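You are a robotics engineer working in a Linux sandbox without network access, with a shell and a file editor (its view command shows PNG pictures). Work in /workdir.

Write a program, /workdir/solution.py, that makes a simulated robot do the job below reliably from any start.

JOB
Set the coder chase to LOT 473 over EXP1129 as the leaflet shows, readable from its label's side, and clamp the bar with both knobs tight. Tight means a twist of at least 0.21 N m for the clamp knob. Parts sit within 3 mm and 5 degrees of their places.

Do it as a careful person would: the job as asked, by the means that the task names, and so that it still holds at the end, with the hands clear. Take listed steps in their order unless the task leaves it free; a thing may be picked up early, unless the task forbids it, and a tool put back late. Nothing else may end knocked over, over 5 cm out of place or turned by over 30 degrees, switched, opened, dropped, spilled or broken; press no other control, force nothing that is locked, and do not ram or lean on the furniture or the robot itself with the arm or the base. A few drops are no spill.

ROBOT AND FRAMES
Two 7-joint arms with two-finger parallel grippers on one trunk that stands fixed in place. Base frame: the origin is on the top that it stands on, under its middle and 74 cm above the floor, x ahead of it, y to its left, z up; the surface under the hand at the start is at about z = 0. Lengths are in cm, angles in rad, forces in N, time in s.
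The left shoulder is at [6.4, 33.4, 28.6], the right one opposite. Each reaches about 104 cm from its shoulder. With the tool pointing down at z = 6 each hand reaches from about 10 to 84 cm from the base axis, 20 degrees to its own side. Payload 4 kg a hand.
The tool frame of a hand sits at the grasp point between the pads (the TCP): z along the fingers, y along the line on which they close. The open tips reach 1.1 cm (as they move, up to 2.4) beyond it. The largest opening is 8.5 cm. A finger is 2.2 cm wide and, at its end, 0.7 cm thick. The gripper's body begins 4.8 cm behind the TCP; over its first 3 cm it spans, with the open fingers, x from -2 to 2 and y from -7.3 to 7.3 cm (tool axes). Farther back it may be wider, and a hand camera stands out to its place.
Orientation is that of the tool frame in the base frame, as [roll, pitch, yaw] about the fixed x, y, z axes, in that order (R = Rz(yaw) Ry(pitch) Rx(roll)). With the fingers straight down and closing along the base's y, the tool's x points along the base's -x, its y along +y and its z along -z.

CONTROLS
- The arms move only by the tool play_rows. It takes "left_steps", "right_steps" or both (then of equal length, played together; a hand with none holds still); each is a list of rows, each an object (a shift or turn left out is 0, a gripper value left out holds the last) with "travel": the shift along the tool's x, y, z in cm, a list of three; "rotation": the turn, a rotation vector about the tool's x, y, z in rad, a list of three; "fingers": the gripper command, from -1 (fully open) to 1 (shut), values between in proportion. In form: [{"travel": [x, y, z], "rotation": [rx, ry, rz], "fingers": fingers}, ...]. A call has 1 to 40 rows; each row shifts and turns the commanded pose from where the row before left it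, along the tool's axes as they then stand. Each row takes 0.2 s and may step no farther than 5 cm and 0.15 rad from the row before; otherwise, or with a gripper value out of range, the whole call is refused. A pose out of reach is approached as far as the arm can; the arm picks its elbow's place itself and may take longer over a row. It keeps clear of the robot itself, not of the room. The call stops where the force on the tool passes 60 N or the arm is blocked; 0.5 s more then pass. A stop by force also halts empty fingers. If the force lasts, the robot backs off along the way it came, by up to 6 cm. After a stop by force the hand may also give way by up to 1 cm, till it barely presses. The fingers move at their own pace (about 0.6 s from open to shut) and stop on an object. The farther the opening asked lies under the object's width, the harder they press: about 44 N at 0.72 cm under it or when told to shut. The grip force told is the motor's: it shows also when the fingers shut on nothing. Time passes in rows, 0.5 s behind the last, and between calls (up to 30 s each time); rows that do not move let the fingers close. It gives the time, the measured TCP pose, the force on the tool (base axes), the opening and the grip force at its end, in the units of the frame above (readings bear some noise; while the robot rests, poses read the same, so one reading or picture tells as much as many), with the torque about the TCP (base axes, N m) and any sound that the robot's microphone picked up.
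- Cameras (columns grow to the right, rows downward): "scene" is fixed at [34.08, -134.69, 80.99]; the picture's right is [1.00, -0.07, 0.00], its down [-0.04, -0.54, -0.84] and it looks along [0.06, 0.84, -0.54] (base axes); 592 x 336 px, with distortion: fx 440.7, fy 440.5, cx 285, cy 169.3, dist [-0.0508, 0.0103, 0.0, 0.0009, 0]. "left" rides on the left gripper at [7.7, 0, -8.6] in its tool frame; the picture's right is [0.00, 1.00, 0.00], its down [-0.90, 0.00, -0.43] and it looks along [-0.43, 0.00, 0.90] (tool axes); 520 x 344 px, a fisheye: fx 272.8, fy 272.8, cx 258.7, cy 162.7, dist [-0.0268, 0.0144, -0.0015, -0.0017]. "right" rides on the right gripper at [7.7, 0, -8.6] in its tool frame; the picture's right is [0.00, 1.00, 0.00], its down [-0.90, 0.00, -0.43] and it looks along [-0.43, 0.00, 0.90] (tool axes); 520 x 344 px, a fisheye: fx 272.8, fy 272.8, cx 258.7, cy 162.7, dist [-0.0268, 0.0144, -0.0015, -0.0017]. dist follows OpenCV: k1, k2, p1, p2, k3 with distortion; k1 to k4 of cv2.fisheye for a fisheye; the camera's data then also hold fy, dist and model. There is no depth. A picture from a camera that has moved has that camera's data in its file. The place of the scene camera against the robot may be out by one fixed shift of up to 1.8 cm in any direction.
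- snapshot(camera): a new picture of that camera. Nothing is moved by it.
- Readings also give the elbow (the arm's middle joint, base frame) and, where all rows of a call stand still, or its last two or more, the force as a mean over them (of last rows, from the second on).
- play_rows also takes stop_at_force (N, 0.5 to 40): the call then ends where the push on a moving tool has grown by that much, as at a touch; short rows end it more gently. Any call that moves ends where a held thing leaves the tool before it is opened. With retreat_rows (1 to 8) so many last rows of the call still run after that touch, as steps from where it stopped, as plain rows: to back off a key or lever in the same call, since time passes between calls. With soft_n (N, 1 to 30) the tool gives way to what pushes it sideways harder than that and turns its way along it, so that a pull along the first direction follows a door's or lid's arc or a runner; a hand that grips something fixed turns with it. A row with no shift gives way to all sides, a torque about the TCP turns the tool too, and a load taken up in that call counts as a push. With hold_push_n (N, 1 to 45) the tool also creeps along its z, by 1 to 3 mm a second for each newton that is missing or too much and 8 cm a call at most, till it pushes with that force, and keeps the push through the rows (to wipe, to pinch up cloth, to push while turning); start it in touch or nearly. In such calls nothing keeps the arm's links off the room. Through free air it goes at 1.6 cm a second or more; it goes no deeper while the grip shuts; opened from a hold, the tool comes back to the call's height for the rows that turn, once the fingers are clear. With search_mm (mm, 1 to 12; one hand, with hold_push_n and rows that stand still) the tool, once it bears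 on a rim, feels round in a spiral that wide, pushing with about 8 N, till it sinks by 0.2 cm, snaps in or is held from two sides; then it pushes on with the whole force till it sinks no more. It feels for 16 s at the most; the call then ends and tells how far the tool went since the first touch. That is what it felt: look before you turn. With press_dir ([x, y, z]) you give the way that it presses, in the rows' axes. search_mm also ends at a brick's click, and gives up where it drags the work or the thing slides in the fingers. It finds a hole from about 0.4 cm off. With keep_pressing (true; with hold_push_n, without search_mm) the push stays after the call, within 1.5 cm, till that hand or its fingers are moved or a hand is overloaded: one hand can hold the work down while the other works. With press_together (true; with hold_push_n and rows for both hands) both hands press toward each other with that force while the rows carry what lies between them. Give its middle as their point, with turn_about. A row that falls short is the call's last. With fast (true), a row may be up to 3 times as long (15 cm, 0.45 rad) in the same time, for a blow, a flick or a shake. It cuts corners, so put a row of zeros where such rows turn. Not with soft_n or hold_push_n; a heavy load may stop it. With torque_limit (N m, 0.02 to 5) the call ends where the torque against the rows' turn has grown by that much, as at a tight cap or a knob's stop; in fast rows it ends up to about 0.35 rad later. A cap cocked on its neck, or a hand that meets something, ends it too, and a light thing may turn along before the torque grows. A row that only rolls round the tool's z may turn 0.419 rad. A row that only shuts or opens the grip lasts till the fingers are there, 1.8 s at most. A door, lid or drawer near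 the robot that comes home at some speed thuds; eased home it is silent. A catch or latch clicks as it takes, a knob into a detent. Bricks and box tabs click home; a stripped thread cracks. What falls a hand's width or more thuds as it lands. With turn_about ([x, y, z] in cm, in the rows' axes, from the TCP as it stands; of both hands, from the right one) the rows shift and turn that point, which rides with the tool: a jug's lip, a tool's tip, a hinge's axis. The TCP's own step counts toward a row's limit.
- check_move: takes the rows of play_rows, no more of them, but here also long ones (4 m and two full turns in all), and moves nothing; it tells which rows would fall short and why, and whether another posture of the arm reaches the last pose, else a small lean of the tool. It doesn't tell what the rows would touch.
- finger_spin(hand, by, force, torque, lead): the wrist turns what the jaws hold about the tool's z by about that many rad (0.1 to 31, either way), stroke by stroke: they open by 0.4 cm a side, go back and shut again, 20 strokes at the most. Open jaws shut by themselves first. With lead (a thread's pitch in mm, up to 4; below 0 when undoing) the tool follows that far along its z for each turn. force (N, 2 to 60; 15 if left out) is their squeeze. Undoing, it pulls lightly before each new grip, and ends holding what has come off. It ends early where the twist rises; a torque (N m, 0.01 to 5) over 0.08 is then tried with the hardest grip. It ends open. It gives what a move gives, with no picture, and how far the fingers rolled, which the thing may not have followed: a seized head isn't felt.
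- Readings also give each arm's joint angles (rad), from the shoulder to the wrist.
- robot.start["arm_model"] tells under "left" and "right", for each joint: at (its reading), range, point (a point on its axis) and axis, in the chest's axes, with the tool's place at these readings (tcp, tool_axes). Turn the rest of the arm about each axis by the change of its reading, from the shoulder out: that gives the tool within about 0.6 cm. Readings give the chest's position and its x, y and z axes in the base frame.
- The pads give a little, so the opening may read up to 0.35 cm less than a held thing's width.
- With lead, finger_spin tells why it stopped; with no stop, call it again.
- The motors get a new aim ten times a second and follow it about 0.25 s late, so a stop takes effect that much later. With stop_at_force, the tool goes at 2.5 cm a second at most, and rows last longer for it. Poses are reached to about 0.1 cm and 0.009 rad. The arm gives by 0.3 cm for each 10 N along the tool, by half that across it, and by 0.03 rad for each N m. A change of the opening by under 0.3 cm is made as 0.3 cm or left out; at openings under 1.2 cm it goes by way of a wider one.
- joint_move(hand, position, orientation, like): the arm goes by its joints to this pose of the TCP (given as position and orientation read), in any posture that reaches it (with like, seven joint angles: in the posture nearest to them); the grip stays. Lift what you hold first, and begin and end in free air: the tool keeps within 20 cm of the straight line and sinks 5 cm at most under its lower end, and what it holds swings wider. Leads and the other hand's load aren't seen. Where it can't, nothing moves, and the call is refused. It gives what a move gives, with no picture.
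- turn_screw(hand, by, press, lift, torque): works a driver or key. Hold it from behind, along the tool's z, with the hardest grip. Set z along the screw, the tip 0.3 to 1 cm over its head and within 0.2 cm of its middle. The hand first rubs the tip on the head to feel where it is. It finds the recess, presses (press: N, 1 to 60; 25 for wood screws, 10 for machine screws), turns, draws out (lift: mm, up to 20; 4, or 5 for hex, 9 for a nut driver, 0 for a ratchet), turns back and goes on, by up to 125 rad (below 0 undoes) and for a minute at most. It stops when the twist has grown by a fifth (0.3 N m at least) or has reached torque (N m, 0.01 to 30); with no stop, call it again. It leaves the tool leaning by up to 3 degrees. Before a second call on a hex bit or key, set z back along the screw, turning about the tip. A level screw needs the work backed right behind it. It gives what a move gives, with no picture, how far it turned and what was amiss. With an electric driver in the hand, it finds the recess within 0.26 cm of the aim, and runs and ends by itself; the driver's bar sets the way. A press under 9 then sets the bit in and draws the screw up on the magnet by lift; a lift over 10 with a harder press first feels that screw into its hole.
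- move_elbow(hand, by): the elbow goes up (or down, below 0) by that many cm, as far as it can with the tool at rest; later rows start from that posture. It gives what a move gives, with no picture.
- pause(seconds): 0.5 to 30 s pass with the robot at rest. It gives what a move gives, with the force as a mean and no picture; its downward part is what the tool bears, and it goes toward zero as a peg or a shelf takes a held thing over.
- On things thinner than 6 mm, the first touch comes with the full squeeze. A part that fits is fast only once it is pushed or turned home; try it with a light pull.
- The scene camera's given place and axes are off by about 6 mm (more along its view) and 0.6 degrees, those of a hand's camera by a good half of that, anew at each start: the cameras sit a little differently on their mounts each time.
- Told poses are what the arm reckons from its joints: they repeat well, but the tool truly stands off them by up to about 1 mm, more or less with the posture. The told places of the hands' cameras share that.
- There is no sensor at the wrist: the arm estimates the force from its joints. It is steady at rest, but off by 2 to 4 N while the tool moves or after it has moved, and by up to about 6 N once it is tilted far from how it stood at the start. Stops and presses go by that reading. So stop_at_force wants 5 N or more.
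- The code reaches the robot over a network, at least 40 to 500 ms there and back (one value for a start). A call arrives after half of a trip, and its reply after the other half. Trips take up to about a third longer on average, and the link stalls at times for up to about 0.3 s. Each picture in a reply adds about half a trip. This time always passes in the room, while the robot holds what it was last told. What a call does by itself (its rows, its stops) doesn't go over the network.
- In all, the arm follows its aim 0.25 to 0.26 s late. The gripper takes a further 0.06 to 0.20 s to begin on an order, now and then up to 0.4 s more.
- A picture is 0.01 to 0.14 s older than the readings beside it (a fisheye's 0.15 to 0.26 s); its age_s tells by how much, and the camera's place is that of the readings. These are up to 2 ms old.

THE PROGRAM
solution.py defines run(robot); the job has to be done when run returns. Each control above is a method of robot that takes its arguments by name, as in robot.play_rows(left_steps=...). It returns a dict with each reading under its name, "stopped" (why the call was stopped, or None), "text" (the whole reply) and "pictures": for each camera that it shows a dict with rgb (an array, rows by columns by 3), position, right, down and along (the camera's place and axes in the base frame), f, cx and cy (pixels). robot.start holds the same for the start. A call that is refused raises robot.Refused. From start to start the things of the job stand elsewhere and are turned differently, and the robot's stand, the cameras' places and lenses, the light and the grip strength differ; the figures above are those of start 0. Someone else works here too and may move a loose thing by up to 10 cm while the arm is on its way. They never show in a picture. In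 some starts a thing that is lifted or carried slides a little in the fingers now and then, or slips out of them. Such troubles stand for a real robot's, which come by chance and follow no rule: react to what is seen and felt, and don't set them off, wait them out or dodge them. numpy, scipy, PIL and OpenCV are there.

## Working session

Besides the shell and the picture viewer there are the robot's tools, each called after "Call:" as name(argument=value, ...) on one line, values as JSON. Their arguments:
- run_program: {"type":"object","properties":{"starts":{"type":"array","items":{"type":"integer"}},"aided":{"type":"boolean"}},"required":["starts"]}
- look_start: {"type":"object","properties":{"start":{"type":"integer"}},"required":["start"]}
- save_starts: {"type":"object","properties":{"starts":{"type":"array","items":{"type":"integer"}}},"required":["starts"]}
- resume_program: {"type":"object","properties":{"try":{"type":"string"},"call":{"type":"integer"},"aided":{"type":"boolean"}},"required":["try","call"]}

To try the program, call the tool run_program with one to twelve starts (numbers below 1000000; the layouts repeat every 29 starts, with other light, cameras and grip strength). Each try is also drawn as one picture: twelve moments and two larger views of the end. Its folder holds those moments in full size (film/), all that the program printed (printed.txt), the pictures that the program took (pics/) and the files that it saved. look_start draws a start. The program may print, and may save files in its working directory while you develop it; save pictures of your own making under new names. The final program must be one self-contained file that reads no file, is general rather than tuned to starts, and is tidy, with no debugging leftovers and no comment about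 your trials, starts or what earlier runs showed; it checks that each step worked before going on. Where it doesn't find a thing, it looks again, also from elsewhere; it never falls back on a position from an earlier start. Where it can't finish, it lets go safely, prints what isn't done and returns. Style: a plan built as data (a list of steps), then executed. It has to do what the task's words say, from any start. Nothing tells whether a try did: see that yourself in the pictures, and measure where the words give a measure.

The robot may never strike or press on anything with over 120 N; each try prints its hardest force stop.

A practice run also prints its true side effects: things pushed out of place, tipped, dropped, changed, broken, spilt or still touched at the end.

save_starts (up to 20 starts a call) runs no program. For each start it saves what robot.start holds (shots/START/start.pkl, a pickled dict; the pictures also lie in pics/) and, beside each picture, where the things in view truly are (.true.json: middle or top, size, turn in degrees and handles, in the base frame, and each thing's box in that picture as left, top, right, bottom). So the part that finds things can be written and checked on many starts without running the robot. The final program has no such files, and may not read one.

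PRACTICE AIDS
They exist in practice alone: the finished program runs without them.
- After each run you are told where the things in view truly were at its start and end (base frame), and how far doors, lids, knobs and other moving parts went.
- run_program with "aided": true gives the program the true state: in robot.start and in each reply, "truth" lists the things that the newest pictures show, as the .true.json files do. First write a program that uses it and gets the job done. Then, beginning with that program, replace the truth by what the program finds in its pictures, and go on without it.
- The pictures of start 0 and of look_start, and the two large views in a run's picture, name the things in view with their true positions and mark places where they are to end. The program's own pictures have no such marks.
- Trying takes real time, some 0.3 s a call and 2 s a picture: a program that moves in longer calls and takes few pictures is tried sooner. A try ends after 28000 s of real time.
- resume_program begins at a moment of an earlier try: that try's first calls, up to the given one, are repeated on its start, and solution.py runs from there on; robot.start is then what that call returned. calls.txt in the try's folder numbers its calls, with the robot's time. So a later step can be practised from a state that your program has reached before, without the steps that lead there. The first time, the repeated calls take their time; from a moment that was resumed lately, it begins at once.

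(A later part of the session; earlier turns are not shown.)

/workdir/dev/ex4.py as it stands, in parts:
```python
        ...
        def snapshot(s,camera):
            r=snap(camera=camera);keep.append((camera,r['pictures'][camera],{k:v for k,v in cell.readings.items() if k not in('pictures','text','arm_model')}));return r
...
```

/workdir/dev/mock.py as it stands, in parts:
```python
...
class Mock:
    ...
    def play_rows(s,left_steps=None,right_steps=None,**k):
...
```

Call:
run_program(starts=[132,133,134,135,136,137,138,139,140,141])

```text
start 132: the program ran to its end; ended at 1396 s after 847 calls; force stops 0; side effects: none; picture: runs/041_start132/film.png
truly, at the start (base frame, cm): coder chase middle [30.0, 27.9, 3.4], turned -135.0 degrees; letter l type block middle [22.6, 37.7, 1.9], turned 136.0 degrees; letter o type block middle [24.7, 50.3, 1.9], turned 61.0 degrees; letter t type block middle [1.2, 12.6, 1.9], turned -162.0 degrees; four type block middle [59.9, 33.1, 1.9], turned -61.0 degrees; seven type block middle [11.3, -8.2, 1.9], turned 119.0 degrees; three type block middle [55.9, 59.4, 1.9], turned -8.0 degrees; letter e type block middle [33.1, 7.5, 1.9], turned 165.0 degrees; letter x type block middle [30.2, 43.8, 1.9], turned -69.0 degrees; letter p type block middle [31.7, -2.7, 1.9], turned -80.0 degrees; one type block middle [43.5, 62.1, 1.9], turned 128.0 degrees; one type block middle [33.2, 18.1, 1.9], turned -103.0 degrees; two type block middle [46.2, 30.8, 1.9], turned 43.0 degrees; nine type block middle [5.6, 24.6, 1.9], turned -148.0 degrees; clamp bar middle [47.5, 23.7, 0.5], turned -141.0 degrees; clamp knob middle [63.4, 39.8, 1.0], turned 136.0 degrees
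truly, at the end (base frame, cm): coder chase middle [30.1, 28.0, 3.4], turned -135.0 degrees; letter l type block middle [36.7, 30.9, 2.3], turned -135.0 degrees; letter o type block middle [35.1, 29.3, 2.3], turned -135.0 degrees; letter t type block middle [33.5, 27.6, 2.3], turned -135.0 degrees; four type block middle [30.3, 24.5, 2.3], turned -135.0 degrees; seven type block middle [28.7, 23.0, 2.3], turned -135.0 degrees; three type block middle [27.1, 21.3, 2.3], turned -135.0 degrees; letter e type block middle [33.0, 34.6, 2.3], turned -135.0 degrees; letter x type block middle [31.4, 32.9, 2.3], turned -135.0 degrees; letter p type block middle [29.8, 31.4, 2.3], turned -136.0 degrees; one type block middle [28.2, 29.8, 2.3], turned -135.0 degrees; one type block middle [26.7, 28.2, 2.3], turned -135.0 degrees; two type block middle [25.0, 26.7, 2.3], turned -135.0 degrees; nine type block middle [23.5, 25.0, 2.3], turned -136.0 degrees; clamp bar middle [30.1, 28.0, 4.7], turned -135.0 degrees; clamp knob middle [22.8, 20.7, 6.1], turned 67.0 degrees
The chase is set and clamped.

start 133: the program ran to its end; ended at 1512 s after 833 calls; force stops 0; side effects: none; picture: runs/041_start133/film.png
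truly, at the start (base frame, cm): coder chase middle [36.2, -28.5, 3.4], turned -56.0 degrees; letter l type block middle [36.3, -58.5, 1.9], turned -34.0 degrees; letter o type block middle [8.4, -1.1, 1.9], turned -147.0 degrees; letter t type block middle [35.6, -52.2, 1.9], turned -113.0 degrees; four type block middle [45.6, -13.2, 1.9], turned 142.0 degrees; seven type block middle [46.9, -53.5, 1.9], turned 114.0 degrees; three type block middle [20.2, 1.4, 1.9], turned -37.0 degrees; letter e type block middle [65.1, -41.0, 1.9], turned -7.0 degrees; letter x type block middle [35.1, -3.8, 1.9], turned 41.0 degrees; letter p type block middle [61.7, -35.0, 1.9], turned -71.0 degrees; one type block middle [20.9, -36.4, 1.9], turned -21.0 degrees; one type block middle [54.5, -21.9, 1.9], turned 53.0 degrees; two type block middle [15.5, -27.4, 1.9], turned -178.0 degrees; nine type block middle [58.0, -38.3, 1.9], turned -47.0 degrees; clamp bar middle [43.6, -20.3, 0.5], turned -47.0 degrees; clamp knob middle [27.7, -1.7, 1.0], turned -82.0 degrees
truly, at the end (base frame, cm): coder chase middle [36.2, -28.4, 3.4], turned -56.0 degrees; letter l type block middle [34.6, -21.4, 2.3], turned -56.0 degrees; letter o type block middle [35.9, -23.3, 2.3], turned -56.0 degrees; letter t type block middle [37.2, -25.1, 2.3], turned -56.0 degrees; four type block middle [39.6, -28.9, 2.3], turned -56.0 degrees; seven type block middle [40.9, -30.7, 2.3], turned -56.0 degrees; three type block middle [42.1, -32.6, 2.3], turned -56.0 degrees; letter e type block middle [30.3, -24.3, 2.3], turned -56.0 degrees; letter x type block middle [31.6, -26.2, 2.3], turned -56.0 degrees; letter p type block middle [32.8, -28.0, 2.3], turned -56.0 degrees; one type block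 middle [34.1, -29.9, 2.3], turned -57.0 degrees; one type block middle [35.3, -31.8, 2.3], turned -56.0 degrees; two type block middle [36.6, -33.6, 2.3], turned -56.0 degrees; nine type block middle [37.8, -35.5, 2.3], turned -56.0 degrees; clamp bar middle [36.3, -28.4, 4.7], turned -56.0 degrees; clamp knob middle [30.5, -20.0, 6.1], turned -143.0 degrees
The chase is set and clamped.

start 134: the program ran to its end; ended at 1729 s after 851 calls; force stops 0; side effects: none; picture: runs/041_start134/film.png
truly, at the start (base frame, cm): coder chase middle [26.9, 33.0, 3.4], turned 51.0 degrees; letter l type block middle [-3.5, 22.6, 1.9], turned 162.0 degrees; letter o type block middle [38.6, 64.6, 1.9], turned -80.0 degrees; letter t type block middle [2.3, 14.9, 1.9], turned 101.0 degrees; four type block middle [57.2, 55.3, 1.9], turned 144.0 degrees; seven type block middle [21.4, -0.5, 1.9], turned -110.0 degrees; three type block middle [44.9, 19.8, 1.9], turned -61.0 degrees; letter e type block middle [22.8, 5.1, 1.9], turned 123.0 degrees; letter x type block middle [53.1, 23.6, 1.9], turned -146.0 degrees; letter p type block middle [32.9, 22.2, 1.9], turned -39.0 degrees; one type block middle [20.5, 51.0, 1.9], turned -25.0 degrees; one type block middle [35.1, 27.2, 1.9], turned -145.0 degrees; two type block middle [65.9, 40.1, 1.9], turned -28.0 degrees; nine type block middle [12.8, 22.0, 1.9], turned 41.0 degrees; clamp bar middle [38.8, 20.9, 0.5], turned -132.0 degrees; clamp knob middle [51.5, 32.8, 1.0], turned -50.0 degrees
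truly, at the end (base frame, cm): coder chase middle [26.9, 33.0, 3.4], turned 51.0 degrees; letter l type block middle [20.6, 29.4, 2.3], turned 51.0 degrees; letter o type block middle [22.1, 31.2, 2.3], turned 51.0 degrees; letter t type block middle [23.5, 32.8, 2.3], turned 51.0 degrees; four type block middle [26.3, 36.4, 2.3], turned 51.0 degrees; seven type block middle [27.7, 38.1, 2.3], turned 51.0 degrees; three type block middle [29.2, 39.9, 2.3], turned 51.0 degrees; letter e type block middle [24.6, 26.1, 2.3], turned 50.0 degrees; letter x type block middle [26.1, 27.8, 2.3], turned 51.0 degrees; letter p type block middle [27.5, 29.6, 2.3], turned 50.0 degrees; one type block middle [28.9, 31.3, 2.3], turned 51.0 degrees; one type block middle [30.4, 33.1, 2.3], turned 50.0 degrees; two type block middle [31.8, 34.8, 2.3], turned 50.0 degrees; nine type block middle [33.2, 36.6, 2.3], turned 51.0 degrees; clamp bar middle [26.9, 33.0, 4.7], turned 51.0 degrees; clamp knob middle [33.4, 40.9, 6.1], turned -59.0 degrees
set 1 in line 2: the type 1 was not gripped
The chase is set and clamped.

start 135: the program ran to its end; ended at 1719 s after 937 calls; force stops 0; side effects: none; picture: runs/041_start135/film.png
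truly, at the start (base frame, cm): coder chase middle [37.1, -23.4, 3.4], turned -48.0 degrees; letter l type block middle [36.0, -35.0, 1.9], turned 55.0 degrees; letter o type block middle [6.0, -12.4, 1.9], turned -119.0 degrees; letter t type block middle [67.8, -38.1, 1.9], turned -35.0 degrees; four type block middle [28.6, 0.2, 1.9], turned 149.0 degrees; seven type block middle [49.7, -59.5, 1.9], turned -109.0 degrees; three type block middle [10.3, 3.0, 1.9], turned 111.0 degrees; letter e type block middle [37.3, -58.0, 1.9], turned -90.0 degrees; letter x type block middle [43.6, -9.2, 1.9], turned -150.0 degrees; letter p type block middle [60.0, -38.0, 1.9], turned -80.0 degrees; one type block middle [18.4, -30.7, 1.9], turned -134.0 degrees; one type block middle [68.7, -27.4, 1.9], turned -164.0 degrees; two type block middle [9.5, -18.7, 1.9], turned 154.0 degrees; nine type block middle [55.4, -34.7, 1.9], turned 57.0 degrees; clamp bar middle [42.6, -16.0, 0.5], turned 134.0 degrees; clamp knob middle [56.7, -29.4, 1.0], turned -54.0 degrees
truly, at the end (base frame, cm): coder chase middle [37.1, -23.4, 3.4], turned -48.0 degrees; letter l type block middle [34.5, -16.7, 2.3], turned -48.0 degrees; letter o type block middle [36.0, -18.3, 2.3], turned -47.0 degrees; letter t type block middle [37.6, -20.0, 2.3], turned -48.0 degrees; four type block middle [40.6, -23.3, 2.3], turned -47.0 degrees; seven type block middle [42.1, -25.0, 2.3], turned -48.0 degrees; three type block middle [43.6, -26.7, 2.3], turned -48.0 degrees; letter e type block middle [30.6, -20.2, 2.3], turned -48.0 degrees; letter x type block middle [32.2, -21.8, 2.3], turned -48.0 degrees; letter p type block middle [33.7, -23.5, 2.3], turned -48.0 degrees; one type block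 middle [35.2, -25.2, 2.3], turned -48.0 degrees; one type block middle [36.7, -26.9, 2.3], turned -48.0 degrees; two type block middle [38.3, -28.5, 2.3], turned -47.0 degrees; nine type block middle [39.8, -30.2, 2.3], turned -48.0 degrees; clamp bar middle [37.1, -23.4, 4.7], turned 132.0 degrees; clamp knob middle [44.0, -31.0, 6.1], turned -83.0 degrees
set 4 in line 1: the type 4 was not gripped
set 4 in line 1: the fallen block slipped out of the fingers
set E in line 2: the type E slipped out of the fingers
The chase is set and clamped.

start 136: the program ran to its end; ended at 1511 s after 807 calls; force stops 0; side effects: none; picture: runs/041_start136/film.png
truly, at the start (base frame, cm): coder chase middle [35.7, -26.5, 3.4], turned -45.0 degrees; letter l type block middle [64.1, -39.1, 1.9], turned 148.0 degrees; letter o type block middle [40.3, -2.8, 1.9], turned 43.0 degrees; letter t type block middle [29.4, -39.8, 1.9], turned 175.0 degrees; four type block middle [40.3, -9.8, 1.9], turned 68.0 degrees; seven type block middle [59.5, -36.0, 1.9], turned -161.0 degrees; three type block middle [21.0, 4.4, 1.9], turned 58.0 degrees; letter e type block middle [38.7, -61.5, 1.9], turned -15.0 degrees; letter x type block middle [24.8, -30.4, 1.9], turned 73.0 degrees; letter p type block middle [63.6, -50.8, 1.9], turned 96.0 degrees; one type block middle [29.6, 1.1, 1.9], turned -28.0 degrees; one type block middle [51.8, -25.4, 1.9], turned 65.0 degrees; two type block middle [17.2, -20.7, 1.9], turned -109.0 degrees; nine type block middle [64.3, -27.0, 1.9], turned -56.0 degrees; clamp bar middle [37.8, -16.0, 0.5], turned 135.0 degrees; clamp knob middle [33.4, -3.4, 1.0], turned -85.0 degrees
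truly, at the end (base frame, cm): coder chase middle [35.7, -26.5, 3.4], turned -45.0 degrees; letter l type block middle [32.7, -19.9, 2.3], turned -45.0 degrees; letter o type block middle [34.3, -21.5, 2.3], turned -45.0 degrees; letter t type block middle [35.9, -23.1, 2.3], turned -45.0 degrees; four type block middle [39.1, -26.2, 2.3], turned -45.0 degrees; seven type block middle [40.7, -27.9, 2.3], turned -45.0 degrees; three type block middle [42.3, -29.4, 2.3], turned -45.0 degrees; letter e type block middle [29.1, -23.6, 2.3], turned -45.0 degrees; letter x type block middle [30.7, -25.2, 2.3], turned -45.0 degrees; letter p type block middle [32.3, -26.8, 2.3], turned -45.0 degrees; one type block middle [35.4, -30.0, 2.3], turned -45.0 degrees; one type block middle [33.8, -28.3, 2.3], turned -45.0 degrees; two type block middle [37.0, -31.5, 2.3], turned -45.0 degrees; nine type block middle [38.6, -33.1, 2.3], turned -45.0 degrees; clamp bar middle [35.7, -26.6, 4.7], turned 135.0 degrees; clamp knob middle [42.9, -33.7, 6.1], turned -157.0 degrees
The chase is set and clamped.

start 137: the program ran to its end; ended at 1433 s after 860 calls; force stops 0; side effects: none; picture: runs/041_start137/film.png
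truly, at the start (base frame, cm): coder chase middle [33.2, 29.0, 3.4], turned -133.0 degrees; letter l type block middle [36.0, 12.6, 1.9], turned -131.0 degrees; letter o type block middle [21.8, 54.6, 1.9], turned 17.0 degrees; letter t type block middle [31.1, 6.5, 1.9], turned 70.0 degrees; four type block middle [28.7, 45.7, 1.9], turned 18.0 degrees; seven type block middle [11.0, -9.1, 1.9], turned -37.0 degrees; three type block middle [47.3, 23.4, 1.9], turned -130.0 degrees; letter e type block middle [7.0, -5.2, 1.9], turned 97.0 degrees; letter x type block middle [59.5, 35.9, 1.9], turned -51.0 degrees; letter p type block middle [1.0, 17.1, 1.9], turned 169.0 degrees; one type block middle [49.7, 63.0, 1.9], turned -167.0 degrees; one type block middle [27.1, 41.4, 1.9], turned -134.0 degrees; two type block middle [16.7, 29.9, 1.9], turned 135.0 degrees; nine type block middle [28.2, 2.7, 1.9], turned 27.0 degrees; clamp bar middle [37.6, 21.0, 0.5], turned -134.0 degrees; clamp knob middle [55.2, 55.9, 1.0], turned 52.0 degrees
truly, at the end (base frame, cm): coder chase middle [33.2, 29.0, 3.4], turned -133.0 degrees; letter l type block middle [39.7, 32.2, 2.3], turned -133.0 degrees; letter o type block middle [38.1, 30.4, 2.3], turned -133.0 degrees; letter t type block middle [36.6, 28.9, 2.3], turned -133.0 degrees; four type block middle [33.5, 25.5, 2.3], turned -133.0 degrees; seven type block middle [32.0, 23.9, 2.3], turned -133.0 degrees; three type block middle [30.5, 22.2, 2.3], turned -133.0 degrees; letter e type block middle [35.8, 35.7, 2.3], turned -133.0 degrees; letter x type block middle [34.3, 34.0, 2.3], turned -133.0 degrees; letter p type block middle [32.8, 32.4, 2.3], turned -132.0 degrees; one type block middle [29.7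, 29.0, 2.3], turned -133.0 degrees; one type block middle [31.3, 30.7, 2.3], turned -132.0 degrees; two type block middle [28.2, 27.4, 2.3], turned -133.0 degrees; nine type block middle [26.7, 25.8, 2.3], turned -133.0 degrees; clamp bar middle [33.1, 28.9, 4.7], turned -133.0 degrees; clamp knob middle [40.1, 36.4, 6.1], turned 11.0 degrees
set 4 in line 1: the type 4 was not gripped
set E in line 2: the type E has to be taken in another way
The chase is set and clamped.

start 138: the program ran to its end; ended at 1658 s after 893 calls; force stops 0; side effects: none; picture: runs/041_start138/film.png
truly, at the start (base frame, cm): coder chase middle [35.9, -26.6, 3.4], turned -47.0 degrees; letter l type block middle [47.7, -57.9, 1.9], turned 53.0 degrees; letter o type block middle [30.1, 7.1, 1.9], turned 166.0 degrees; letter t type block middle [39.4, -49.4, 1.9], turned -37.0 degrees; four type block middle [33.9, 3.4, 1.9], turned 35.0 degrees; seven type block middle [29.3, -42.5, 1.9], turned 34.0 degrees; three type block middle [28.0, 1.2, 1.9], turned -142.0 degrees; letter e type block middle [55.1, -19.1, 1.9], turned 113.0 degrees; letter x type block middle [5.2, -8.3, 1.9], turned 22.0 degrees; letter p type block middle [59.6, -35.9, 1.9], turned -11.0 degrees; one type block middle [21.5, -25.3, 1.9], turned 152.0 degrees; one type block middle [26.2, -45.3, 1.9], turned -124.0 degrees; two type block middle [11.2, -24.3, 1.9], turned 170.0 degrees; nine type block middle [53.8, -33.1, 1.9], turned 24.0 degrees; clamp bar middle [43.4, -19.5, 0.5], turned -40.0 degrees; clamp knob middle [8.4, -18.9, 1.0], turned -28.0 degrees
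truly, at the end (base frame, cm): coder chase middle [35.9, -26.6, 3.4], turned -47.0 degrees; letter l type block middle [33.2, -19.9, 2.3], turned -48.0 degrees; letter o type block middle [34.7, -21.6, 2.3], turned -47.0 degrees; letter t type block middle [36.3, -23.2, 2.3], turned -47.0 degrees; four type block middle [39.3, -26.4, 2.3], turned -47.0 degrees; seven type block middle [40.8, -28.2, 2.3], turned -47.0 degrees; three type block middle [42.4, -29.8, 2.3], turned -47.0 degrees; letter e type block middle [29.4, -23.4, 2.3], turned -48.0 degrees; letter x type block middle [30.9, -25.0, 2.3], turned -47.0 degrees; letter p type block middle [32.5, -26.7, 2.3], turned -48.0 degrees; one type block middle [35.5, -30.0, 2.3], turned -47.0 degrees; one type block middle [34.0, -28.4, 2.3], turned -48.0 degrees; two type block middle [37.0, -31.7, 2.3], turned -48.0 degrees; nine type block middle [38.6, -33.3, 2.3], turned -48.0 degrees; clamp bar middle [35.9, -26.6, 4.7], turned -47.0 degrees; clamp knob middle [29.0, -19.1, 6.1], turned -46.0 degrees
set E in line 2: the type E has to be taken in another way
The chase is set and clamped.

start 139: the program ran to its end; ended at 1876 s after 904 calls; force stops 0; side effects: none; picture: runs/041_start139/film.png
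truly, at the start (base frame, cm): coder chase middle [36.0, -24.6, 3.4], turned -43.0 degrees; letter l type block middle [28.9, -52.5, 1.9], turned -141.0 degrees; letter o type block middle [33.6, 7.2, 1.9], turned -101.0 degrees; letter t type block middle [65.9, -45.3, 1.9], turned -164.0 degrees; four type block middle [29.5, -1.5, 1.9], turned 52.0 degrees; seven type block middle [23.3, -31.7, 1.9], turned 137.0 degrees; three type block middle [42.6, -11.4, 1.9], turned 59.0 degrees; letter e type block middle [63.8, -32.2, 1.9], turned 50.0 degrees; letter x type block middle [32.2, -7.0, 1.9], turned -34.0 degrees; letter p type block middle [54.0, -32.1, 1.9], turned -108.0 degrees; one type block middle [20.6, 2.3, 1.9], turned -151.0 degrees; one type block middle [51.5, -17.8, 1.9], turned 106.0 degrees; two type block middle [11.0, -19.7, 1.9], turned -84.0 degrees; nine type block middle [26.2, -28.3, 1.9], turned -135.0 degrees; clamp bar middle [43.1, -19.1, 0.5], turned -45.0 degrees; clamp knob middle [23.6, -39.0, 1.0], turned 32.0 degrees
truly, at the end (base frame, cm): coder chase middle [36.0, -24.6, 3.4], turned -44.0 degrees; letter l type block middle [33.0, -18.0, 2.3], turned -44.0 degrees; letter o type block middle [34.5, -19.6, 2.3], turned -44.0 degrees; letter t type block middle [36.2, -21.1, 2.3], turned -43.0 degrees; four type block middle [39.4, -24.2, 2.3], turned -43.0 degrees; seven type block middle [41.1, -25.8, 2.3], turned -44.0 degrees; three type block middle [42.7, -27.3, 2.3], turned -44.0 degrees; letter e type block middle [29.4, -21.8, 2.3], turned -44.0 degrees; letter x type block middle [31.0, -23.4, 2.3], turned -43.0 degrees; letter p type block middle [32.6, -24.9, 2.3], turned -44.0 degrees; one type block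 middle [34.2, -26.4, 2.3], turned -44.0 degrees; one type block middle [35.8, -28.0, 2.3], turned -44.0 degrees; two type block middle [37.4, -29.5, 2.3], turned -44.0 degrees; nine type block middle [39.1, -31.1, 2.3], turned -43.0 degrees; clamp bar middle [36.0, -24.5, 4.7], turned -44.0 degrees; clamp knob middle [28.6, -17.5, 6.1], turned 21.0 degrees
set 4 in line 1: the type 4 was not gripped
The chase is set and clamped.

start 140: the program ran to its end; ended at 1431 s after 810 calls; force stops 0; side effects: none; picture: runs/041_start140/film.png
truly, at the start (base frame, cm): coder chase middle [13.9, 2.6, 3.4], turned 86.0 degrees; letter l type block middle [28.3, -10.7, 1.9], turned 14.0 degrees; letter o type block middle [29.8, 16.4, 1.9], turned 35.0 degrees; letter t type block middle [38.2, -21.0, 1.9], turned 21.0 degrees; four type block middle [33.3, 35.7, 1.9], turned -81.0 degrees; seven type block middle [36.0, -30.2, 1.9], turned -13.0 degrees; three type block middle [12.1, 26.1, 1.9], turned -109.0 degrees; letter e type block middle [7.7, -14.9, 1.9], turned 101.0 degrees; letter x type block middle [4.6, 16.1, 1.9], turned -165.0 degrees; letter p type block middle [12.5, -16.2, 1.9], turned -61.0 degrees; one type block middle [24.3, 7.9, 1.9], turned -45.0 degrees; one type block middle [30.0, -34.3, 1.9], turned 27.0 degrees; two type block middle [37.7, 30.6, 1.9], turned -178.0 degrees; nine type block middle [1.7, -14.4, 1.9], turned -97.0 degrees; clamp bar middle [36.8, 5.4, 0.5], turned 77.0 degrees; clamp knob middle [44.7, 24.9, 1.0], turned -149.0 degrees
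truly, at the end (base frame, cm): coder chase middle [13.9, 2.6, 3.4], turned 86.0 degrees; letter l type block middle [10.9, -4.0, 2.3], turned 86.0 degrees; letter o type block middle [11.1, -1.7, 2.3], turned 87.0 degrees; letter t type block middle [11.2, 0.5, 2.3], turned 87.0 degrees; four type block middle [11.4, 5.0, 2.3], turned 87.0 degrees; seven type block middle [11.6, 7.2, 2.3], turned 86.0 degrees; three type block middle [11.7, 9.5, 2.3], turned 86.0 degrees; letter e type block middle [16.1, -4.3, 2.3], turned 86.0 degrees; letter x type block middle [16.2, -2.1, 2.3], turned 86.0 degrees; letter p type block middle [16.4, 0.2, 2.3], turned 87.0 degrees; one type block middle [16.5, 2.5, 2.3], turned 86.0 degrees; one type block middle [16.6, 4.7, 2.3], turned 87.0 degrees; two type block middle [16.8, 6.9, 2.3], turned 87.0 degrees; nine type block middle [17.0, 9.2, 2.3], turned 87.0 degrees; clamp bar middle [14.0, 2.7, 4.7], turned 87.0 degrees; clamp knob middle [13.3, -7.6, 6.1], turned 125.0 degrees
The chase is set and clamped.

start 141: the program ran to its end; ended at 1501 s after 786 calls; force stops 0; side effects: none; picture: runs/041_start141/film.png
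truly, at the start (base frame, cm): coder chase middle [32.9, -26.1, 3.4], turned -45.0 degrees; letter l type block middle [67.3, -40.9, 1.9], turned -32.0 degrees; letter o type block middle [27.4, 9.4, 1.9], turned -57.0 degrees; letter t type block middle [58.0, -59.2, 1.9], turned -111.0 degrees; four type block middle [20.8, -28.7, 1.9], turned 163.0 degrees; seven type block middle [65.5, -31.6, 1.9], turned 43.0 degrees; three type block middle [34.5, -42.4, 1.9], turned 175.0 degrees; letter e type block middle [49.9, -15.6, 1.9], turned 43.0 degrees; letter x type block middle [33.0, -9.0, 1.9], turned -145.0 degrees; letter p type block middle [58.2, -26.5, 1.9], turned -51.0 degrees; one type block middle [27.8, 3.5, 1.9], turned -129.0 degrees; one type block middle [33.1, -51.2, 1.9], turned -172.0 degrees; two type block middle [3.4, -17.8, 1.9], turned -95.0 degrees; nine type block middle [68.4, -56.0, 1.9], turned 5.0 degrees; clamp bar middle [43.6, -19.6, 0.5], turned -45.0 degrees; clamp knob middle [28.2, -3.4, 1.0], turned 175.0 degrees
truly, at the end (base frame, cm): coder chase middle [33.0, -26.1, 3.4], turned -45.0 degrees; letter l type block middle [30.1, -19.5, 2.3], turned -45.0 degrees; letter o type block middle [31.7, -21.1, 2.3], turned -45.0 degrees; letter t type block middle [33.2, -22.6, 2.3], turned -45.0 degrees; four type block middle [36.4, -25.8, 2.3], turned -45.0 degrees; seven type block middle [38.0, -27.4, 2.3], turned -45.0 degrees; three type block middle [39.6, -29.0, 2.3], turned -44.0 degrees; letter e type block middle [26.4, -23.2, 2.3], turned -44.0 degrees; letter x type block middle [28.0, -24.7, 2.3], turned -45.0 degrees; letter p type block middle [29.6, -26.3, 2.3], turned -45.0 degrees; one type block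 middle [32.8, -29.5, 2.3], turned -45.0 degrees; one type block middle [31.1, -27.9, 2.3], turned -45.0 degrees; two type block middle [34.3, -31.1, 2.3], turned -44.0 degrees; nine type block middle [36.0, -32.7, 2.3], turned -45.0 degrees; clamp bar middle [33.0, -26.1, 4.7], turned -45.0 degrees; clamp knob middle [40.2, -33.3, 6.1], turned 113.0 degrees
The chase is set and clamped.
```

```bash
cd /workdir; for s in 134 135 137 139; do echo "== $s"; grep -B9 -A14 'TROUBLE' runs/041_start$s/log.txt | grep -v -E 'on chase|snap|silhou' | cut -c1-190 | head -40; done
```

```text
== 134
# 296 joint_move {'hand': 'right'}  682.0
take right the type 1 [-0.071, -0.446, 0.0, 0.0, 0.0, -0.272] [35.044, 27.12, 3.8, -145.267] 0.976 4.8 [0.25, 0.0, 1.199, 180.0, 0.0, 0.0]
feel [-0.026, -0.052, -0.061, 0.207, -0.286, 0.265] [0.8, -1.0, 1.3]
gripped 0.0 21.5
  fit type 1 0.0
held [0.0, 0.0, 0.0, 0.0, 0.0, 0.0] True
forget the type 1 [35.044, 27.12, 3.8, -145.267]
TROUBLE the type 1 was not gripped
# 308 joint_move {'hand': 'right'}  700.8
new type 1 [32.507, 19.596, 3.8, -160.169] 0.981 9.196
# 310 joint_move {'hand': 'right'}  708.0
take right the type 1 [-0.042, 0.01, 0.0, 0.0, 0.0, -0.022] [32.55, 19.601, 3.8, -160.191] 0.975 4.8 [0.25, 0.0, 1.199, 180.0, 0.0, 0.0]
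feel [0.016, -0.032, -0.091, -0.091, 0.114, 0.123] [0.9, -0.3, 1.9]
gripped 2.8 26.4
  fit type 1 0.969
  fit type 1 0.969
load [-0.0, -0.0, 0.0, 0.0, 0.0, -0.0]
held [-0.062, -0.001, -0.111, -0.0, 0.0, -0.0] False
# 319 joint_move {'hand': 'right'}  725.9
== 135
# 157 joint_move {'hand': 'right'}  396.9
take right the type 4 [0.137, 0.134, 0.0, 0.0, 0.0, -0.341] [28.595, 0.135, 3.8, 148.828] 0.956 4.8 [0.25, 0.0, 1.199, 180.0, 0.0, 0.0]
feel [-0.004, -0.027, 0.039, -0.034, -0.0, 0.146] [0.1, -0.2, 1.4]
gripped 0.0 33.3
  fit type 4 0.0
held [0.0, 0.0, 0.0, 0.0, 0.0, 0.0] True
forget the type 4 [28.595, 0.135, 3.8, 148.828]
TROUBLE the type 4 was not gripped
# 169 joint_move {'hand': 'right'}  412.8
# 171 joint_move {'hand': 'right'}  419.0
# 173 joint_move {'hand': 'right'}  423.1
# 174 joint_move {'hand': 'right'}  425.9
# 175 joint_move {'hand': 'right'}  428.8
# 176 joint_move {'hand': 'left'}  430.9
# 177 joint_move {'hand': 'left'}  432.9
# 179 joint_move {'hand': 'left'}  440.5
--
examined 0.761 [20.998, -0.388, 1.9] [-0.0, 0.0, -1.0]
forget the fallen block [20.998, -0.388, 0.0, -98.966]
# 182 joint_move {'hand': 'left'}  452.6
take left the fallen block [0.0, 0.0, 0.0, 0.0, 0.0, 0.0] [20.998, -0.388, 0.0, 81.034] 0.761 2.1 [0.0, 1.667, -4.379, 35.008, -35.008, 84.973]
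feel [0.023, -0.024, -0.038, 0.193, -0.195, 0.102] [0.7, -2.3, -0.1]
gripped 2.09 38.3
# 189 joint_move {'hand': 'left'}  467.1
# 190 joint_move {'hand': 'left'} stopped (left hand): the held thing left the tool 469.1
forget the fallen block [25.364, 2.52, 10.204, 172.052]
TROUBLE the fallen block slipped out of the fingers
# 193 joint_move {'hand': 'left'}  473.3
# 195 joint_move {'hand': 'left'}  479.6
# 197 joint_move {'hand': 'left'}  487.4
# 199 joint_move {'hand': 'left'}  492.2
# 200 joint_move {'hand': 'left'}  496.1
examined 0.845 [24.621, 0.174, 1.0] [0.721, -0.693, 0.0]
forget the fallen block [25.991, -1.142, 1.0, -43.863]
--
feel [-0.018, -0.02, 0.029, -0.206, -0.114, -0.072] [-1.8, 0.8, 1.7]
gripped 2.79 43.5
  fit type E 0.967
  fit type E 0.966
load [0.0, -0.0, 0.0, 0.0, 0.0, -0.0]
== 137
# 113 joint_move {'hand': 'left'}  233.1
take left the type 4 [-0.074, -0.012, 0.0, 0.0, 0.0, -0.491] [28.704, 45.651, 3.8, 17.544] 0.921 4.8 [0.25, 0.0, 1.199, 180.0, 0.0, 0.0]
feel [0.082, 0.032, -0.041, -0.091, 0.115, -0.046] [-1.0, 1.0, 2.3]
gripped 0.0 18.4
  fit type 4 0.0
held [0.0, 0.0, 0.0, 0.0, 0.0, 0.0] True
forget the type 4 [28.704, 45.651, 3.8, 17.544]
TROUBLE the type 4 was not gripped
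# 124 joint_move {'hand': 'left'}  247.0
# 126 joint_move {'hand': 'left'}  252.3
# 128 joint_move {'hand': 'left'}  260.3
# 130 joint_move {'hand': 'left'}  267.2
# 131 joint_move {'hand': 'left'}  273.7
examined 0.873 [33.083, 53.982, 1.0] [-0.386, 0.922, 0.0]
forget the fallen block [32.349, 55.735, 1.0, 112.729]
--
  fit type 3 0.959
seated [-0.026, 0.056, 0.102, 0.015, -0.112, -0.318] True
===== 7 set E in line 2 401.6 call 211
# 213 joint_move {'hand': 'left'}  406.8
# 214 joint_move {'hand': 'left'}  409.4
# 215 joint_move {'hand': 'left'}  412.2
take left the type E [0.046, -0.022, 0.0, 0.0, 0.0, 0.336] [6.836, -5.194, 3.8, 97.671] 0.975 4.8 [-0.0, -0.0, 1.499, 0.0, 180.0, 0.0]
TROUBLE the type E has to be taken in another way
# 219 joint_move {'hand': 'left'}  418.2
take left the type E [0.003, -0.005, 0.0, 0.0, 0.0, -0.386] [6.841, -5.191, 3.8, 97.286] 0.968 4.8 [-0.358, -0.0, 1.47, 0.0, 170.833, 0.0]
feel [0.033, 0.019, 0.066, 0.018, -0.0, -0.036] [0.9, 2.5, 0.7]
gripped 2.8 23.0
  fit type E 0.949
  fit type E 0.949
load [-0.0, -0.0, -0.0, -0.0, -0.0, 0.0]
held [0.111, 0.06, 0.053, -0.0, 0.0, 0.0] False
# 228 joint_move {'hand': 'left'}  431.5
# 229 joint_move {'hand': 'left'}  433.7
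# 230 joint_move {'hand': 'left'}  435.9
== 139
# 134 joint_move {'hand': 'right'}  354.1
take right the type 4 [0.153, -0.203, 0.0, 0.0, 0.0, -0.578] [29.565, -1.422, 3.8, 51.173] 0.941 4.8 [0.25, 0.0, 1.199, 180.0, 0.0, 0.0]
feel [0.017, 0.01, -0.041, -0.091, 0.229, 0.065] [1.1, -2.1, 1.1]
gripped 0.0 17.0
  fit type 4 0.0
held [0.0, 0.0, 0.0, 0.0, 0.0, 0.0] True
forget the type 4 [29.565, -1.422, 3.8, 51.173]
TROUBLE the type 4 was not gripped
# 146 joint_move {'hand': 'right'}  374.4
new type 4 [26.595, 3.137, 3.8, 43.511] 0.966 7.882
# 148 joint_move {'hand': 'right'}  382.5
# 149 joint_move {'hand': 'right'}  384.6
take right the type 4 [-0.05, 0.002, 0.0, 0.0, 0.0, 0.515] [26.557, 3.104, 3.8, 44.026] 0.961 4.8 [0.25, 0.0, 1.199, 180.0, 0.0, 0.0]
feel [-0.004, -0.021, 0.009, -0.091, -0.058, 0.31] [1.0, -0.4, 1.9]
gripped 2.8 21.1
  fit type 4 0.926
  fit type 4 0.925
load [0.0, 0.0, 0.0, -0.0, 0.0, 0.0]
held [-0.07, -0.011, -0.016, -0.0, 0.0, 0.0] False
```

```bash
cd /workdir; for s in 132 133 134 135 136 137 138 139 140 141; do echo "== $s $(tail -1 runs/041_start$s/log.txt)"; sed -n '/===== 17/,$p' runs/041_start$s/log.txt | grep -E '^stroke 3|^seated' | cut -c1-150; done; ls runs/041_start132 runs/041_start132/film; cat runs/041_start132/printed.txt | tail -5
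```

```text
== 132 real 1791 cpu 97
stroke 3 2.95 -0.28 [0.0, -1.4, 2.8] [0.003, -0.015, -0.02] [0.001, -0.036, -0.01] -74.886
seated [-0.01, 0.047, 0.084, -0.002, 0.005, -0.09] True
stroke 3 3.0 -0.05 [0.1, -0.4, -1.2] [0.032, -0.002, 0.007] [0.022, -0.003, -0.003] -10.199
seated [0.083, -0.003, 0.059, 0.001, 0.001, 0.003] True
== 133 real 1841 cpu 92
stroke 3 2.97 -0.41 [-0.8, 0.6, -0.3] [-0.041, -0.009, 0.037] [-0.02, 0.013, 0.037] -36.096
seated [0.015, -0.02, 0.125, 0.002, -0.001, -0.037] True
stroke 3 2.97 -0.22 [-0.8, 1.0, 1.4] [-0.01, 0.013, 0.009] [0.002, -0.03, 0.009] -38.102
seated [0.041, -0.067, -0.202, 0.003, 0.006, 0.019] True
== 134 real 2070 cpu 96
stroke 3 3.0 0.14 [0.8, -1.8, 0.5] [0.07, -0.054, -0.013] [0.029, -0.041, -0.033] -39.591
seated [-0.057, -0.005, -0.007, -0.006, -0.001, 0.012] True
stroke 3 2.97 -0.29 [-1.0, 0.4, 0.8] [0.005, -0.0, 0.013] [0.005, 0.01, 0.013] 84.397
seated [0.027, 0.026, -0.056, 0.001, 0.013, 0.044] True
== 135 real 2130 cpu 130
stroke 3 2.97 -0.27 [-1.1, 0.8, 0.9] [-0.0, -0.005, -0.006] [-0.02, 0.005, -0.006] -19.309
seated [-0.007, -0.008, 0.023, 0.006, -0.009, 0.035] True
stroke 3 2.97 -0.01 [-0.4, 1.5, 1.5] [0.006, 0.027, 0.009] [0.027, 0.02, 0.009] -12.892
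seated [-0.017, -0.002, -0.187, 0.008, 0.001, -0.1] True
== 136 real 1959 cpu 87
stroke 3 3.07 -0.07 [0.4, 2.6, -0.4] [-0.016, 0.01, -0.006] [-0.006, 0.0, -0.006] -10.714
seated [-0.004, 0.046, 0.17, 0.009, -0.016, 0.018] True
stroke 3 2.96 -0.26 [0.6, 1.4, 2.2] [0.014, -0.01, -0.0] [0.002, -0.018, -0.0] -13.923
seated [-0.003, 0.004, -0.21, 0.002, -0.009, -0.011] True
== 137 real 1909 cpu 109
stroke 3 2.97 -0.22 [0.1, 1.3, -1.1] [0.051, -0.042, 0.008] [-0.006, 0.002, 0.018] -98.778
seated [0.003, 0.012, 0.062, 0.005, 0.008, 0.038] True
stroke 3 3.08 -0.06 [1.2, -0.9, -0.6] [0.0, -0.005, 0.03] [-0.06, 0.018, 0.02] -15.413
seated [0.115, 0.014, 0.003, -0.008, -0.0, 0.022] True
== 138 real 2049 cpu 94
stroke 3 2.95 -0.09 [-1.2, -0.9, 0.0] [0.05, -0.021, 0.05] [0.01, -0.011, 0.04] -12.49
seated [0.027, 0.055, 0.182, 0.006, -0.009, 0.033] True
stroke 3 2.95 -0.04 [-1.9, -0.1, 0.2] [-0.023, -0.0, 0.027] [-0.009, -0.001, 0.027] -33.002
seated [0.023, 0.017, -0.154, 0.002, 0.007, 0.02] True
== 139 real 2321 cpu 102
stroke 3 2.97 -0.06 [3.1, -0.6, 1.8] [0.003, 0.002, 0.012] [-0.057, 0.022, 0.012] -16.215
seated [-0.015, -0.016, 0.14, 0.006, -0.015, -0.059] True
stroke 3 2.97 -0.21 [1.0, 0.0, 2.0] [-0.018, 0.003, 0.03] [-0.02, 0.016, 0.01] -35.523
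seated [0.008, -0.024, -0.144, 0.009, 0.006, 0.055] True
== 140 real 1823 cpu 82
stroke 3 3.07 -0.45 [1.2, -2.0, 4.4] [-0.023, -0.01, 0.015] [-0.024, -0.002, 0.005] 1.719
seated [-0.047, 0.037, -0.074, -0.004, 0.005, -0.046] True
stroke 3 2.96 -0.35 [1.0, 0.7, 1.2] [-0.007, -0.001, 0.01] [-0.019, 0.03, -0.0] 117.514
seated [0.04, -0.012, -0.047, -0.003, 0.019, -0.021] True
== 141 real 1832 cpu 82
stroke 3 3.04 0.09 [-0.6, -0.7, -0.2] [-0.014, -0.01, 0.017] [0.016, -0.01, 0.007] -11.516
seated [-0.007, -0.026, 0.104, 0.013, -0.0, -0.088] True
stroke 3 2.99 -0.03 [-1.4, 1.3, 1.0] [-0.006, 0.004, 0.018] [0.033, -0.022, 0.018] -33.403
seated [-0.006, -0.035, -0.101, 0.01, 0.001, -0.002] True
runs/041_start132:
calls.txt
film
film.png
log.txt
pics
printed.txt
rec.pkl
solution.py
state1.pkl
state10.pkl
state11.pkl
state12.pkl
state13.pkl
state14.pkl
state15.pkl
state16.pkl
state17.pkl
state18.pkl
state19.pkl
state2.pkl
state3.pkl
state4.pkl
state5.pkl
state6.pkl
state7.pkl
state8.pkl
state9.pkl

runs/041_start132/film:
00_0s.png
01_53s.png
02_93s.png
03_167s.png
04_242s.png
05_343s.png
06_473s.png
07_651s.png
08_850s.png
09_1049s.png
10_1227s.png
11_1396s.png
The chase is set and clamped.
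```

```bash
cd /workdir; for s in 134 141; do sed -n '/===== 17/,$p' runs/041_start$s/log.txt | grep -E '^stroke [123]|^# .*torque' | cut -c1-200; done
```

```text
# 627 play_rows {'torque_limit': 0.4} stopped in row 7 (right hand): the torque grew by the amount asked 1316.2
stroke 1 3.0 0.13 [0.8, -2.3, -0.7] [0.028, 0.035, -0.018] [-0.047, 0.067, -0.048] -37.414
# 632 play_rows {'torque_limit': 0.4} stopped in row 10 (right hand): the torque grew by the amount asked 1325.1
stroke 2 2.97 -0.18 [-1.6, -0.2, 0.6] [-0.008, -0.018, 0.007] [-0.001, -0.005, -0.013] -34.664
# 642 play_rows {'torque_limit': 0.4} stopped in row 10 (right hand): the torque grew by the amount asked 1348.0
stroke 1 2.97 0.17 [0.1, -0.2, 0.5] [-0.015, -0.024, -0.033] [-0.019, 0.098, -0.033] -74.083
# 647 play_rows {'torque_limit': 0.4} stopped in row 11 (right hand): the torque grew by the amount asked 1358.8
stroke 2 2.97 -0.13 [-0.8, -2.1, 0.1] [0.024, -0.063, 0.037] [-0.084, 0.01, -0.013] -37.013
# 652 play_rows {'torque_limit': 0.4} stopped in row 12 (right hand): the torque grew by the amount asked 1368.5
stroke 3 3.0 0.14 [0.8, -1.8, 0.5] [0.07, -0.054, -0.013] [0.029, -0.041, -0.033] -39.591
# 833 play_rows {'torque_limit': 0.4} stopped in row 6 (left hand): the torque grew by the amount asked 1704.5
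stroke 1 2.97 -0.34 [-2.3, 0.7, 0.1] [0.017, -0.023, 0.04] [0.023, 0.021, 0.03] 50.478
# 838 play_rows {'torque_limit': 0.4} stopped in row 2 (left hand): the torque grew by the amount asked 1711.3
stroke 2 2.97 -0.42 [-0.6, 1.9, -0.2] [-0.014, -0.007, 0.012] [-0.024, -0.007, 0.012] 85.084
# 843 play_rows {'torque_limit': 0.4} stopped in row 3 (left hand): the torque grew by the amount asked 1717.3
stroke 3 2.97 -0.29 [-1.0, 0.4, 0.8] [0.005, -0.0, 0.013] [0.005, 0.01, 0.013] 84.397
# 587 play_rows {'torque_limit': 0.4} stopped in row 5 (left hand): the torque grew by the amount asked 1148.6
stroke 1 2.96 -0.21 [-0.2, 0.4, -0.1] [-0.022, 0.004, 0.016] [-0.012, 0.022, 0.006] -37.414
# 592 play_rows {'torque_limit': 0.4} stopped in row 3 (left hand): the torque grew by the amount asked 1155.1
stroke 2 3.04 -0.1 [-0.8, -0.9, -1.0] [-0.018, -0.005, 0.046] [0.015, -0.005, 0.046] -11.115
# 597 play_rows {'torque_limit': 0.4} stopped in row 3 (left hand): the torque grew by the amount asked 1160.5
stroke 3 3.04 0.09 [-0.6, -0.7, -0.2] [-0.014, -0.01, 0.017] [0.016, -0.01, 0.007] -11.516
# 768 play_rows {'torque_limit': 0.4} stopped in row 3 (right hand): the torque grew by the amount asked 1473.5
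stroke 1 2.96 -0.02 [-2.2, 1.9, 1.2] [0.003, -0.028, 0.025] [0.003, -0.028, 0.015] -23.778
# 773 play_rows {'torque_limit': 0.4} stopped in row 7 (right hand): the torque grew by the amount asked 1481.0
stroke 2 2.96 0.05 [0.1, 2.2, 0.0] [0.001, 0.01, 0.04] [0.011, 0.002, 0.04] -31.226
# 778 play_rows {'torque_limit': 0.4} stopped in row 9 (right hand): the torque grew by the amount asked 1488.8
stroke 3 2.99 -0.03 [-1.4, 1.3, 1.0] [-0.006, 0.004, 0.018] [0.033, -0.022, 0.018] -33.403
```

View /workdir/runs/041_start135/film.png

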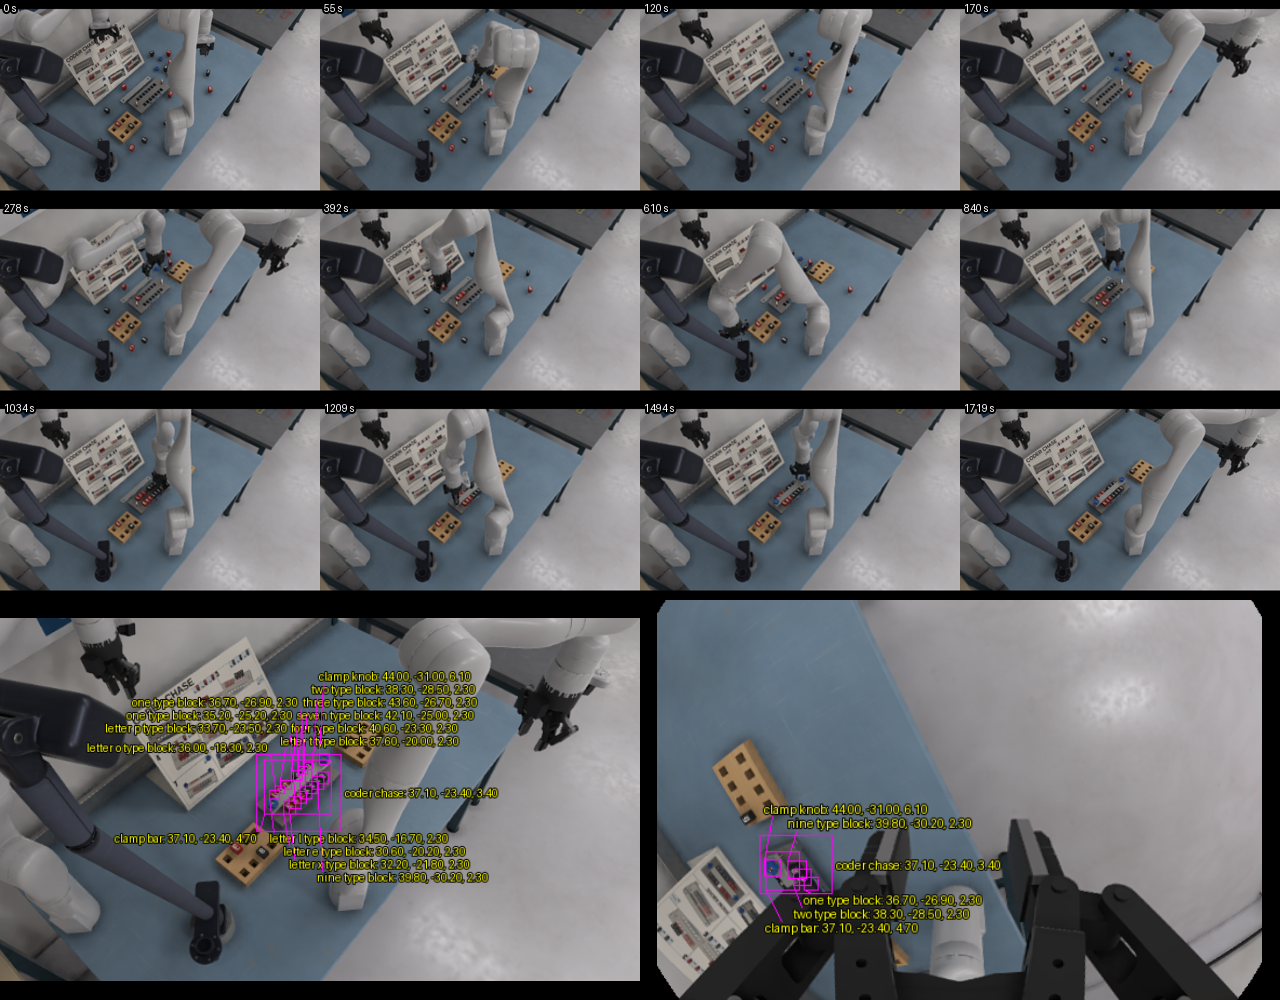

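```bash
cd /workdir; grep '=====' runs/041_start139/log.txt | tail -4; grep '^gripped' runs/041_start1*/log.txt | awk '{a[$1]=$3} END{for(k in a)print k,a[k]}'; sed -n '/===== 18/,$p' runs/041_start139/log.txt | grep -E '^stroke|^# .*torque' | tail -9| cut -c1-200; tail -22 runs/041_start139/calls.txt | cut -c1-150
```

```text
===== 16 put a knob on the right stud 956.8 call 437
===== 17 tighten the left knob 998.4 call 459
===== 18 tighten the right knob 1479.0 call 703
===== 19 clear the hands 1868.8 call 902
runs/041_start134/log.txt:gripped 26.9
runs/041_start133/log.txt:gripped 27.1
runs/041_start138/log.txt:gripped 24.8
runs/041_start141/log.txt:gripped 25.1
runs/041_start140/log.txt:gripped 43.5
runs/041_start132/log.txt:gripped 29.4
runs/041_start137/log.txt:gripped 23.3
runs/041_start136/log.txt:gripped 24.4
runs/041_start135/log.txt:gripped 43.3
runs/041_start139/log.txt:gripped 21.4
stroke 2 3.08 0.0 [1.7, -0.4, 0.5] [-0.003, 0.006, 0.046] [-0.047, -0.014, 0.036] -44.691
stroke 0 3.08 0.21 [-0.8, -1.1, 0.2] [-0.035, 0.009, -0.042] [-0.072, -0.041, -0.052] -79.183
stroke 0 3.05 0.06 [2.2, -1.9, 1.5] [0.05, 0.035, 0.1] [-0.004, -0.076, 0.07] -79.011
# 886 play_rows {'torque_limit': 0.4} stopped in row 6 (right hand): the torque grew by the amount asked 1843.4
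stroke 1 2.97 -0.01 [2.9, -1.0, 1.4] [0.053, 0.078, 0.02] [-0.036, 0.077, 0.01] -35.581
# 891 play_rows {'torque_limit': 0.4} stopped in row 10 (right hand): the torque grew by the amount asked 1852.0
stroke 2 3.0 -0.09 [2.3, 0.5, 1.1] [-0.045, -0.006, 0.03] [-0.059, 0.003, 0.02] -36.497
# 896 play_rows {'torque_limit': 0.4} stopped in row 9 (right hand): the torque grew by the amount asked 1861.5
stroke 3 2.97 -0.21 [1.0, 0.0, 2.0] [-0.018, 0.003, 0.03] [-0.02, 0.016, 0.01] -35.523
883 1836.2 s check_move
884 1839.4 s play_rows
885 1841.0 s play_rows
886 1843.4 s play_rows
887 1844.9 s play_rows
888 1845.4 s check_move
889 1847.4 s play_rows
890 1848.7 s play_rows
891 1852.0 s play_rows
892 1853.4 s play_rows
893 1853.9 s check_move
894 1855.9 s play_rows
895 1858.0 s play_rows
896 1861.5 s play_rows
897 1863.1 s play_rows
898 1863.6 s check_move
899 1866.2 s play_rows
900 1866.8 s check_move
901 1868.8 s play_rows
902 1869.3 s snapshot
903 1872.5 s joint_move
904 1875.2 s joint_move
```

```bash
cd /workdir; cp solution.py tmp/keep_solution.py; cat > solution.py <<'E'
import numpy as np
def run(robot):
    H='right'
    def play(rows,**k): return robot.play_rows(**{H+'_steps':rows},**k)
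    def knob():
        r=robot.snapshot(camera=H)
        t=r.get('truth')
        t=t['things'] if isinstance(t,dict) and 'things' in t else t
        if isinstance(t,dict): t=[x for v in t.values() for x in (v if isinstance(v,list) else [])]
        return [(x.get('centre'),x.get('yaw')) for x in t if 'knob' in str(x.get('name'))]
    print(knob())
    def show(tag,r): print(tag,np.round(r[H+'_orientation'],3),np.round(r[H+'_moment'],2),r[H+'_gripper_width'],r[H+'_gripper_force'])
    show('open',play([{}]*4))
    play([{'fingers':1}]);show('shut',play([{}]*4))
    for i in range(14):
        show(f'+{i}',play([{'rotation':[0,0,0.03]}]+[{}]*4))
    print(knob())
    play([{'fingers':0}]);show('open',play([{}]*4))
    play([{'rotation':[0,0,-0.14]}]*3)
    show('open',play([{}]*4))
    play([{'fingers':1}]);show('shut',play([{}]*4))
    for i in range(22):
        show(f'-{i}',play([{'rotation':[0,0,-0.03]}]+[{}]*4))
        if i%5==4: print(knob())
    play([{'fingers':0}]);show('open',play([{}]*4))
E
```

```text
(no output)
```

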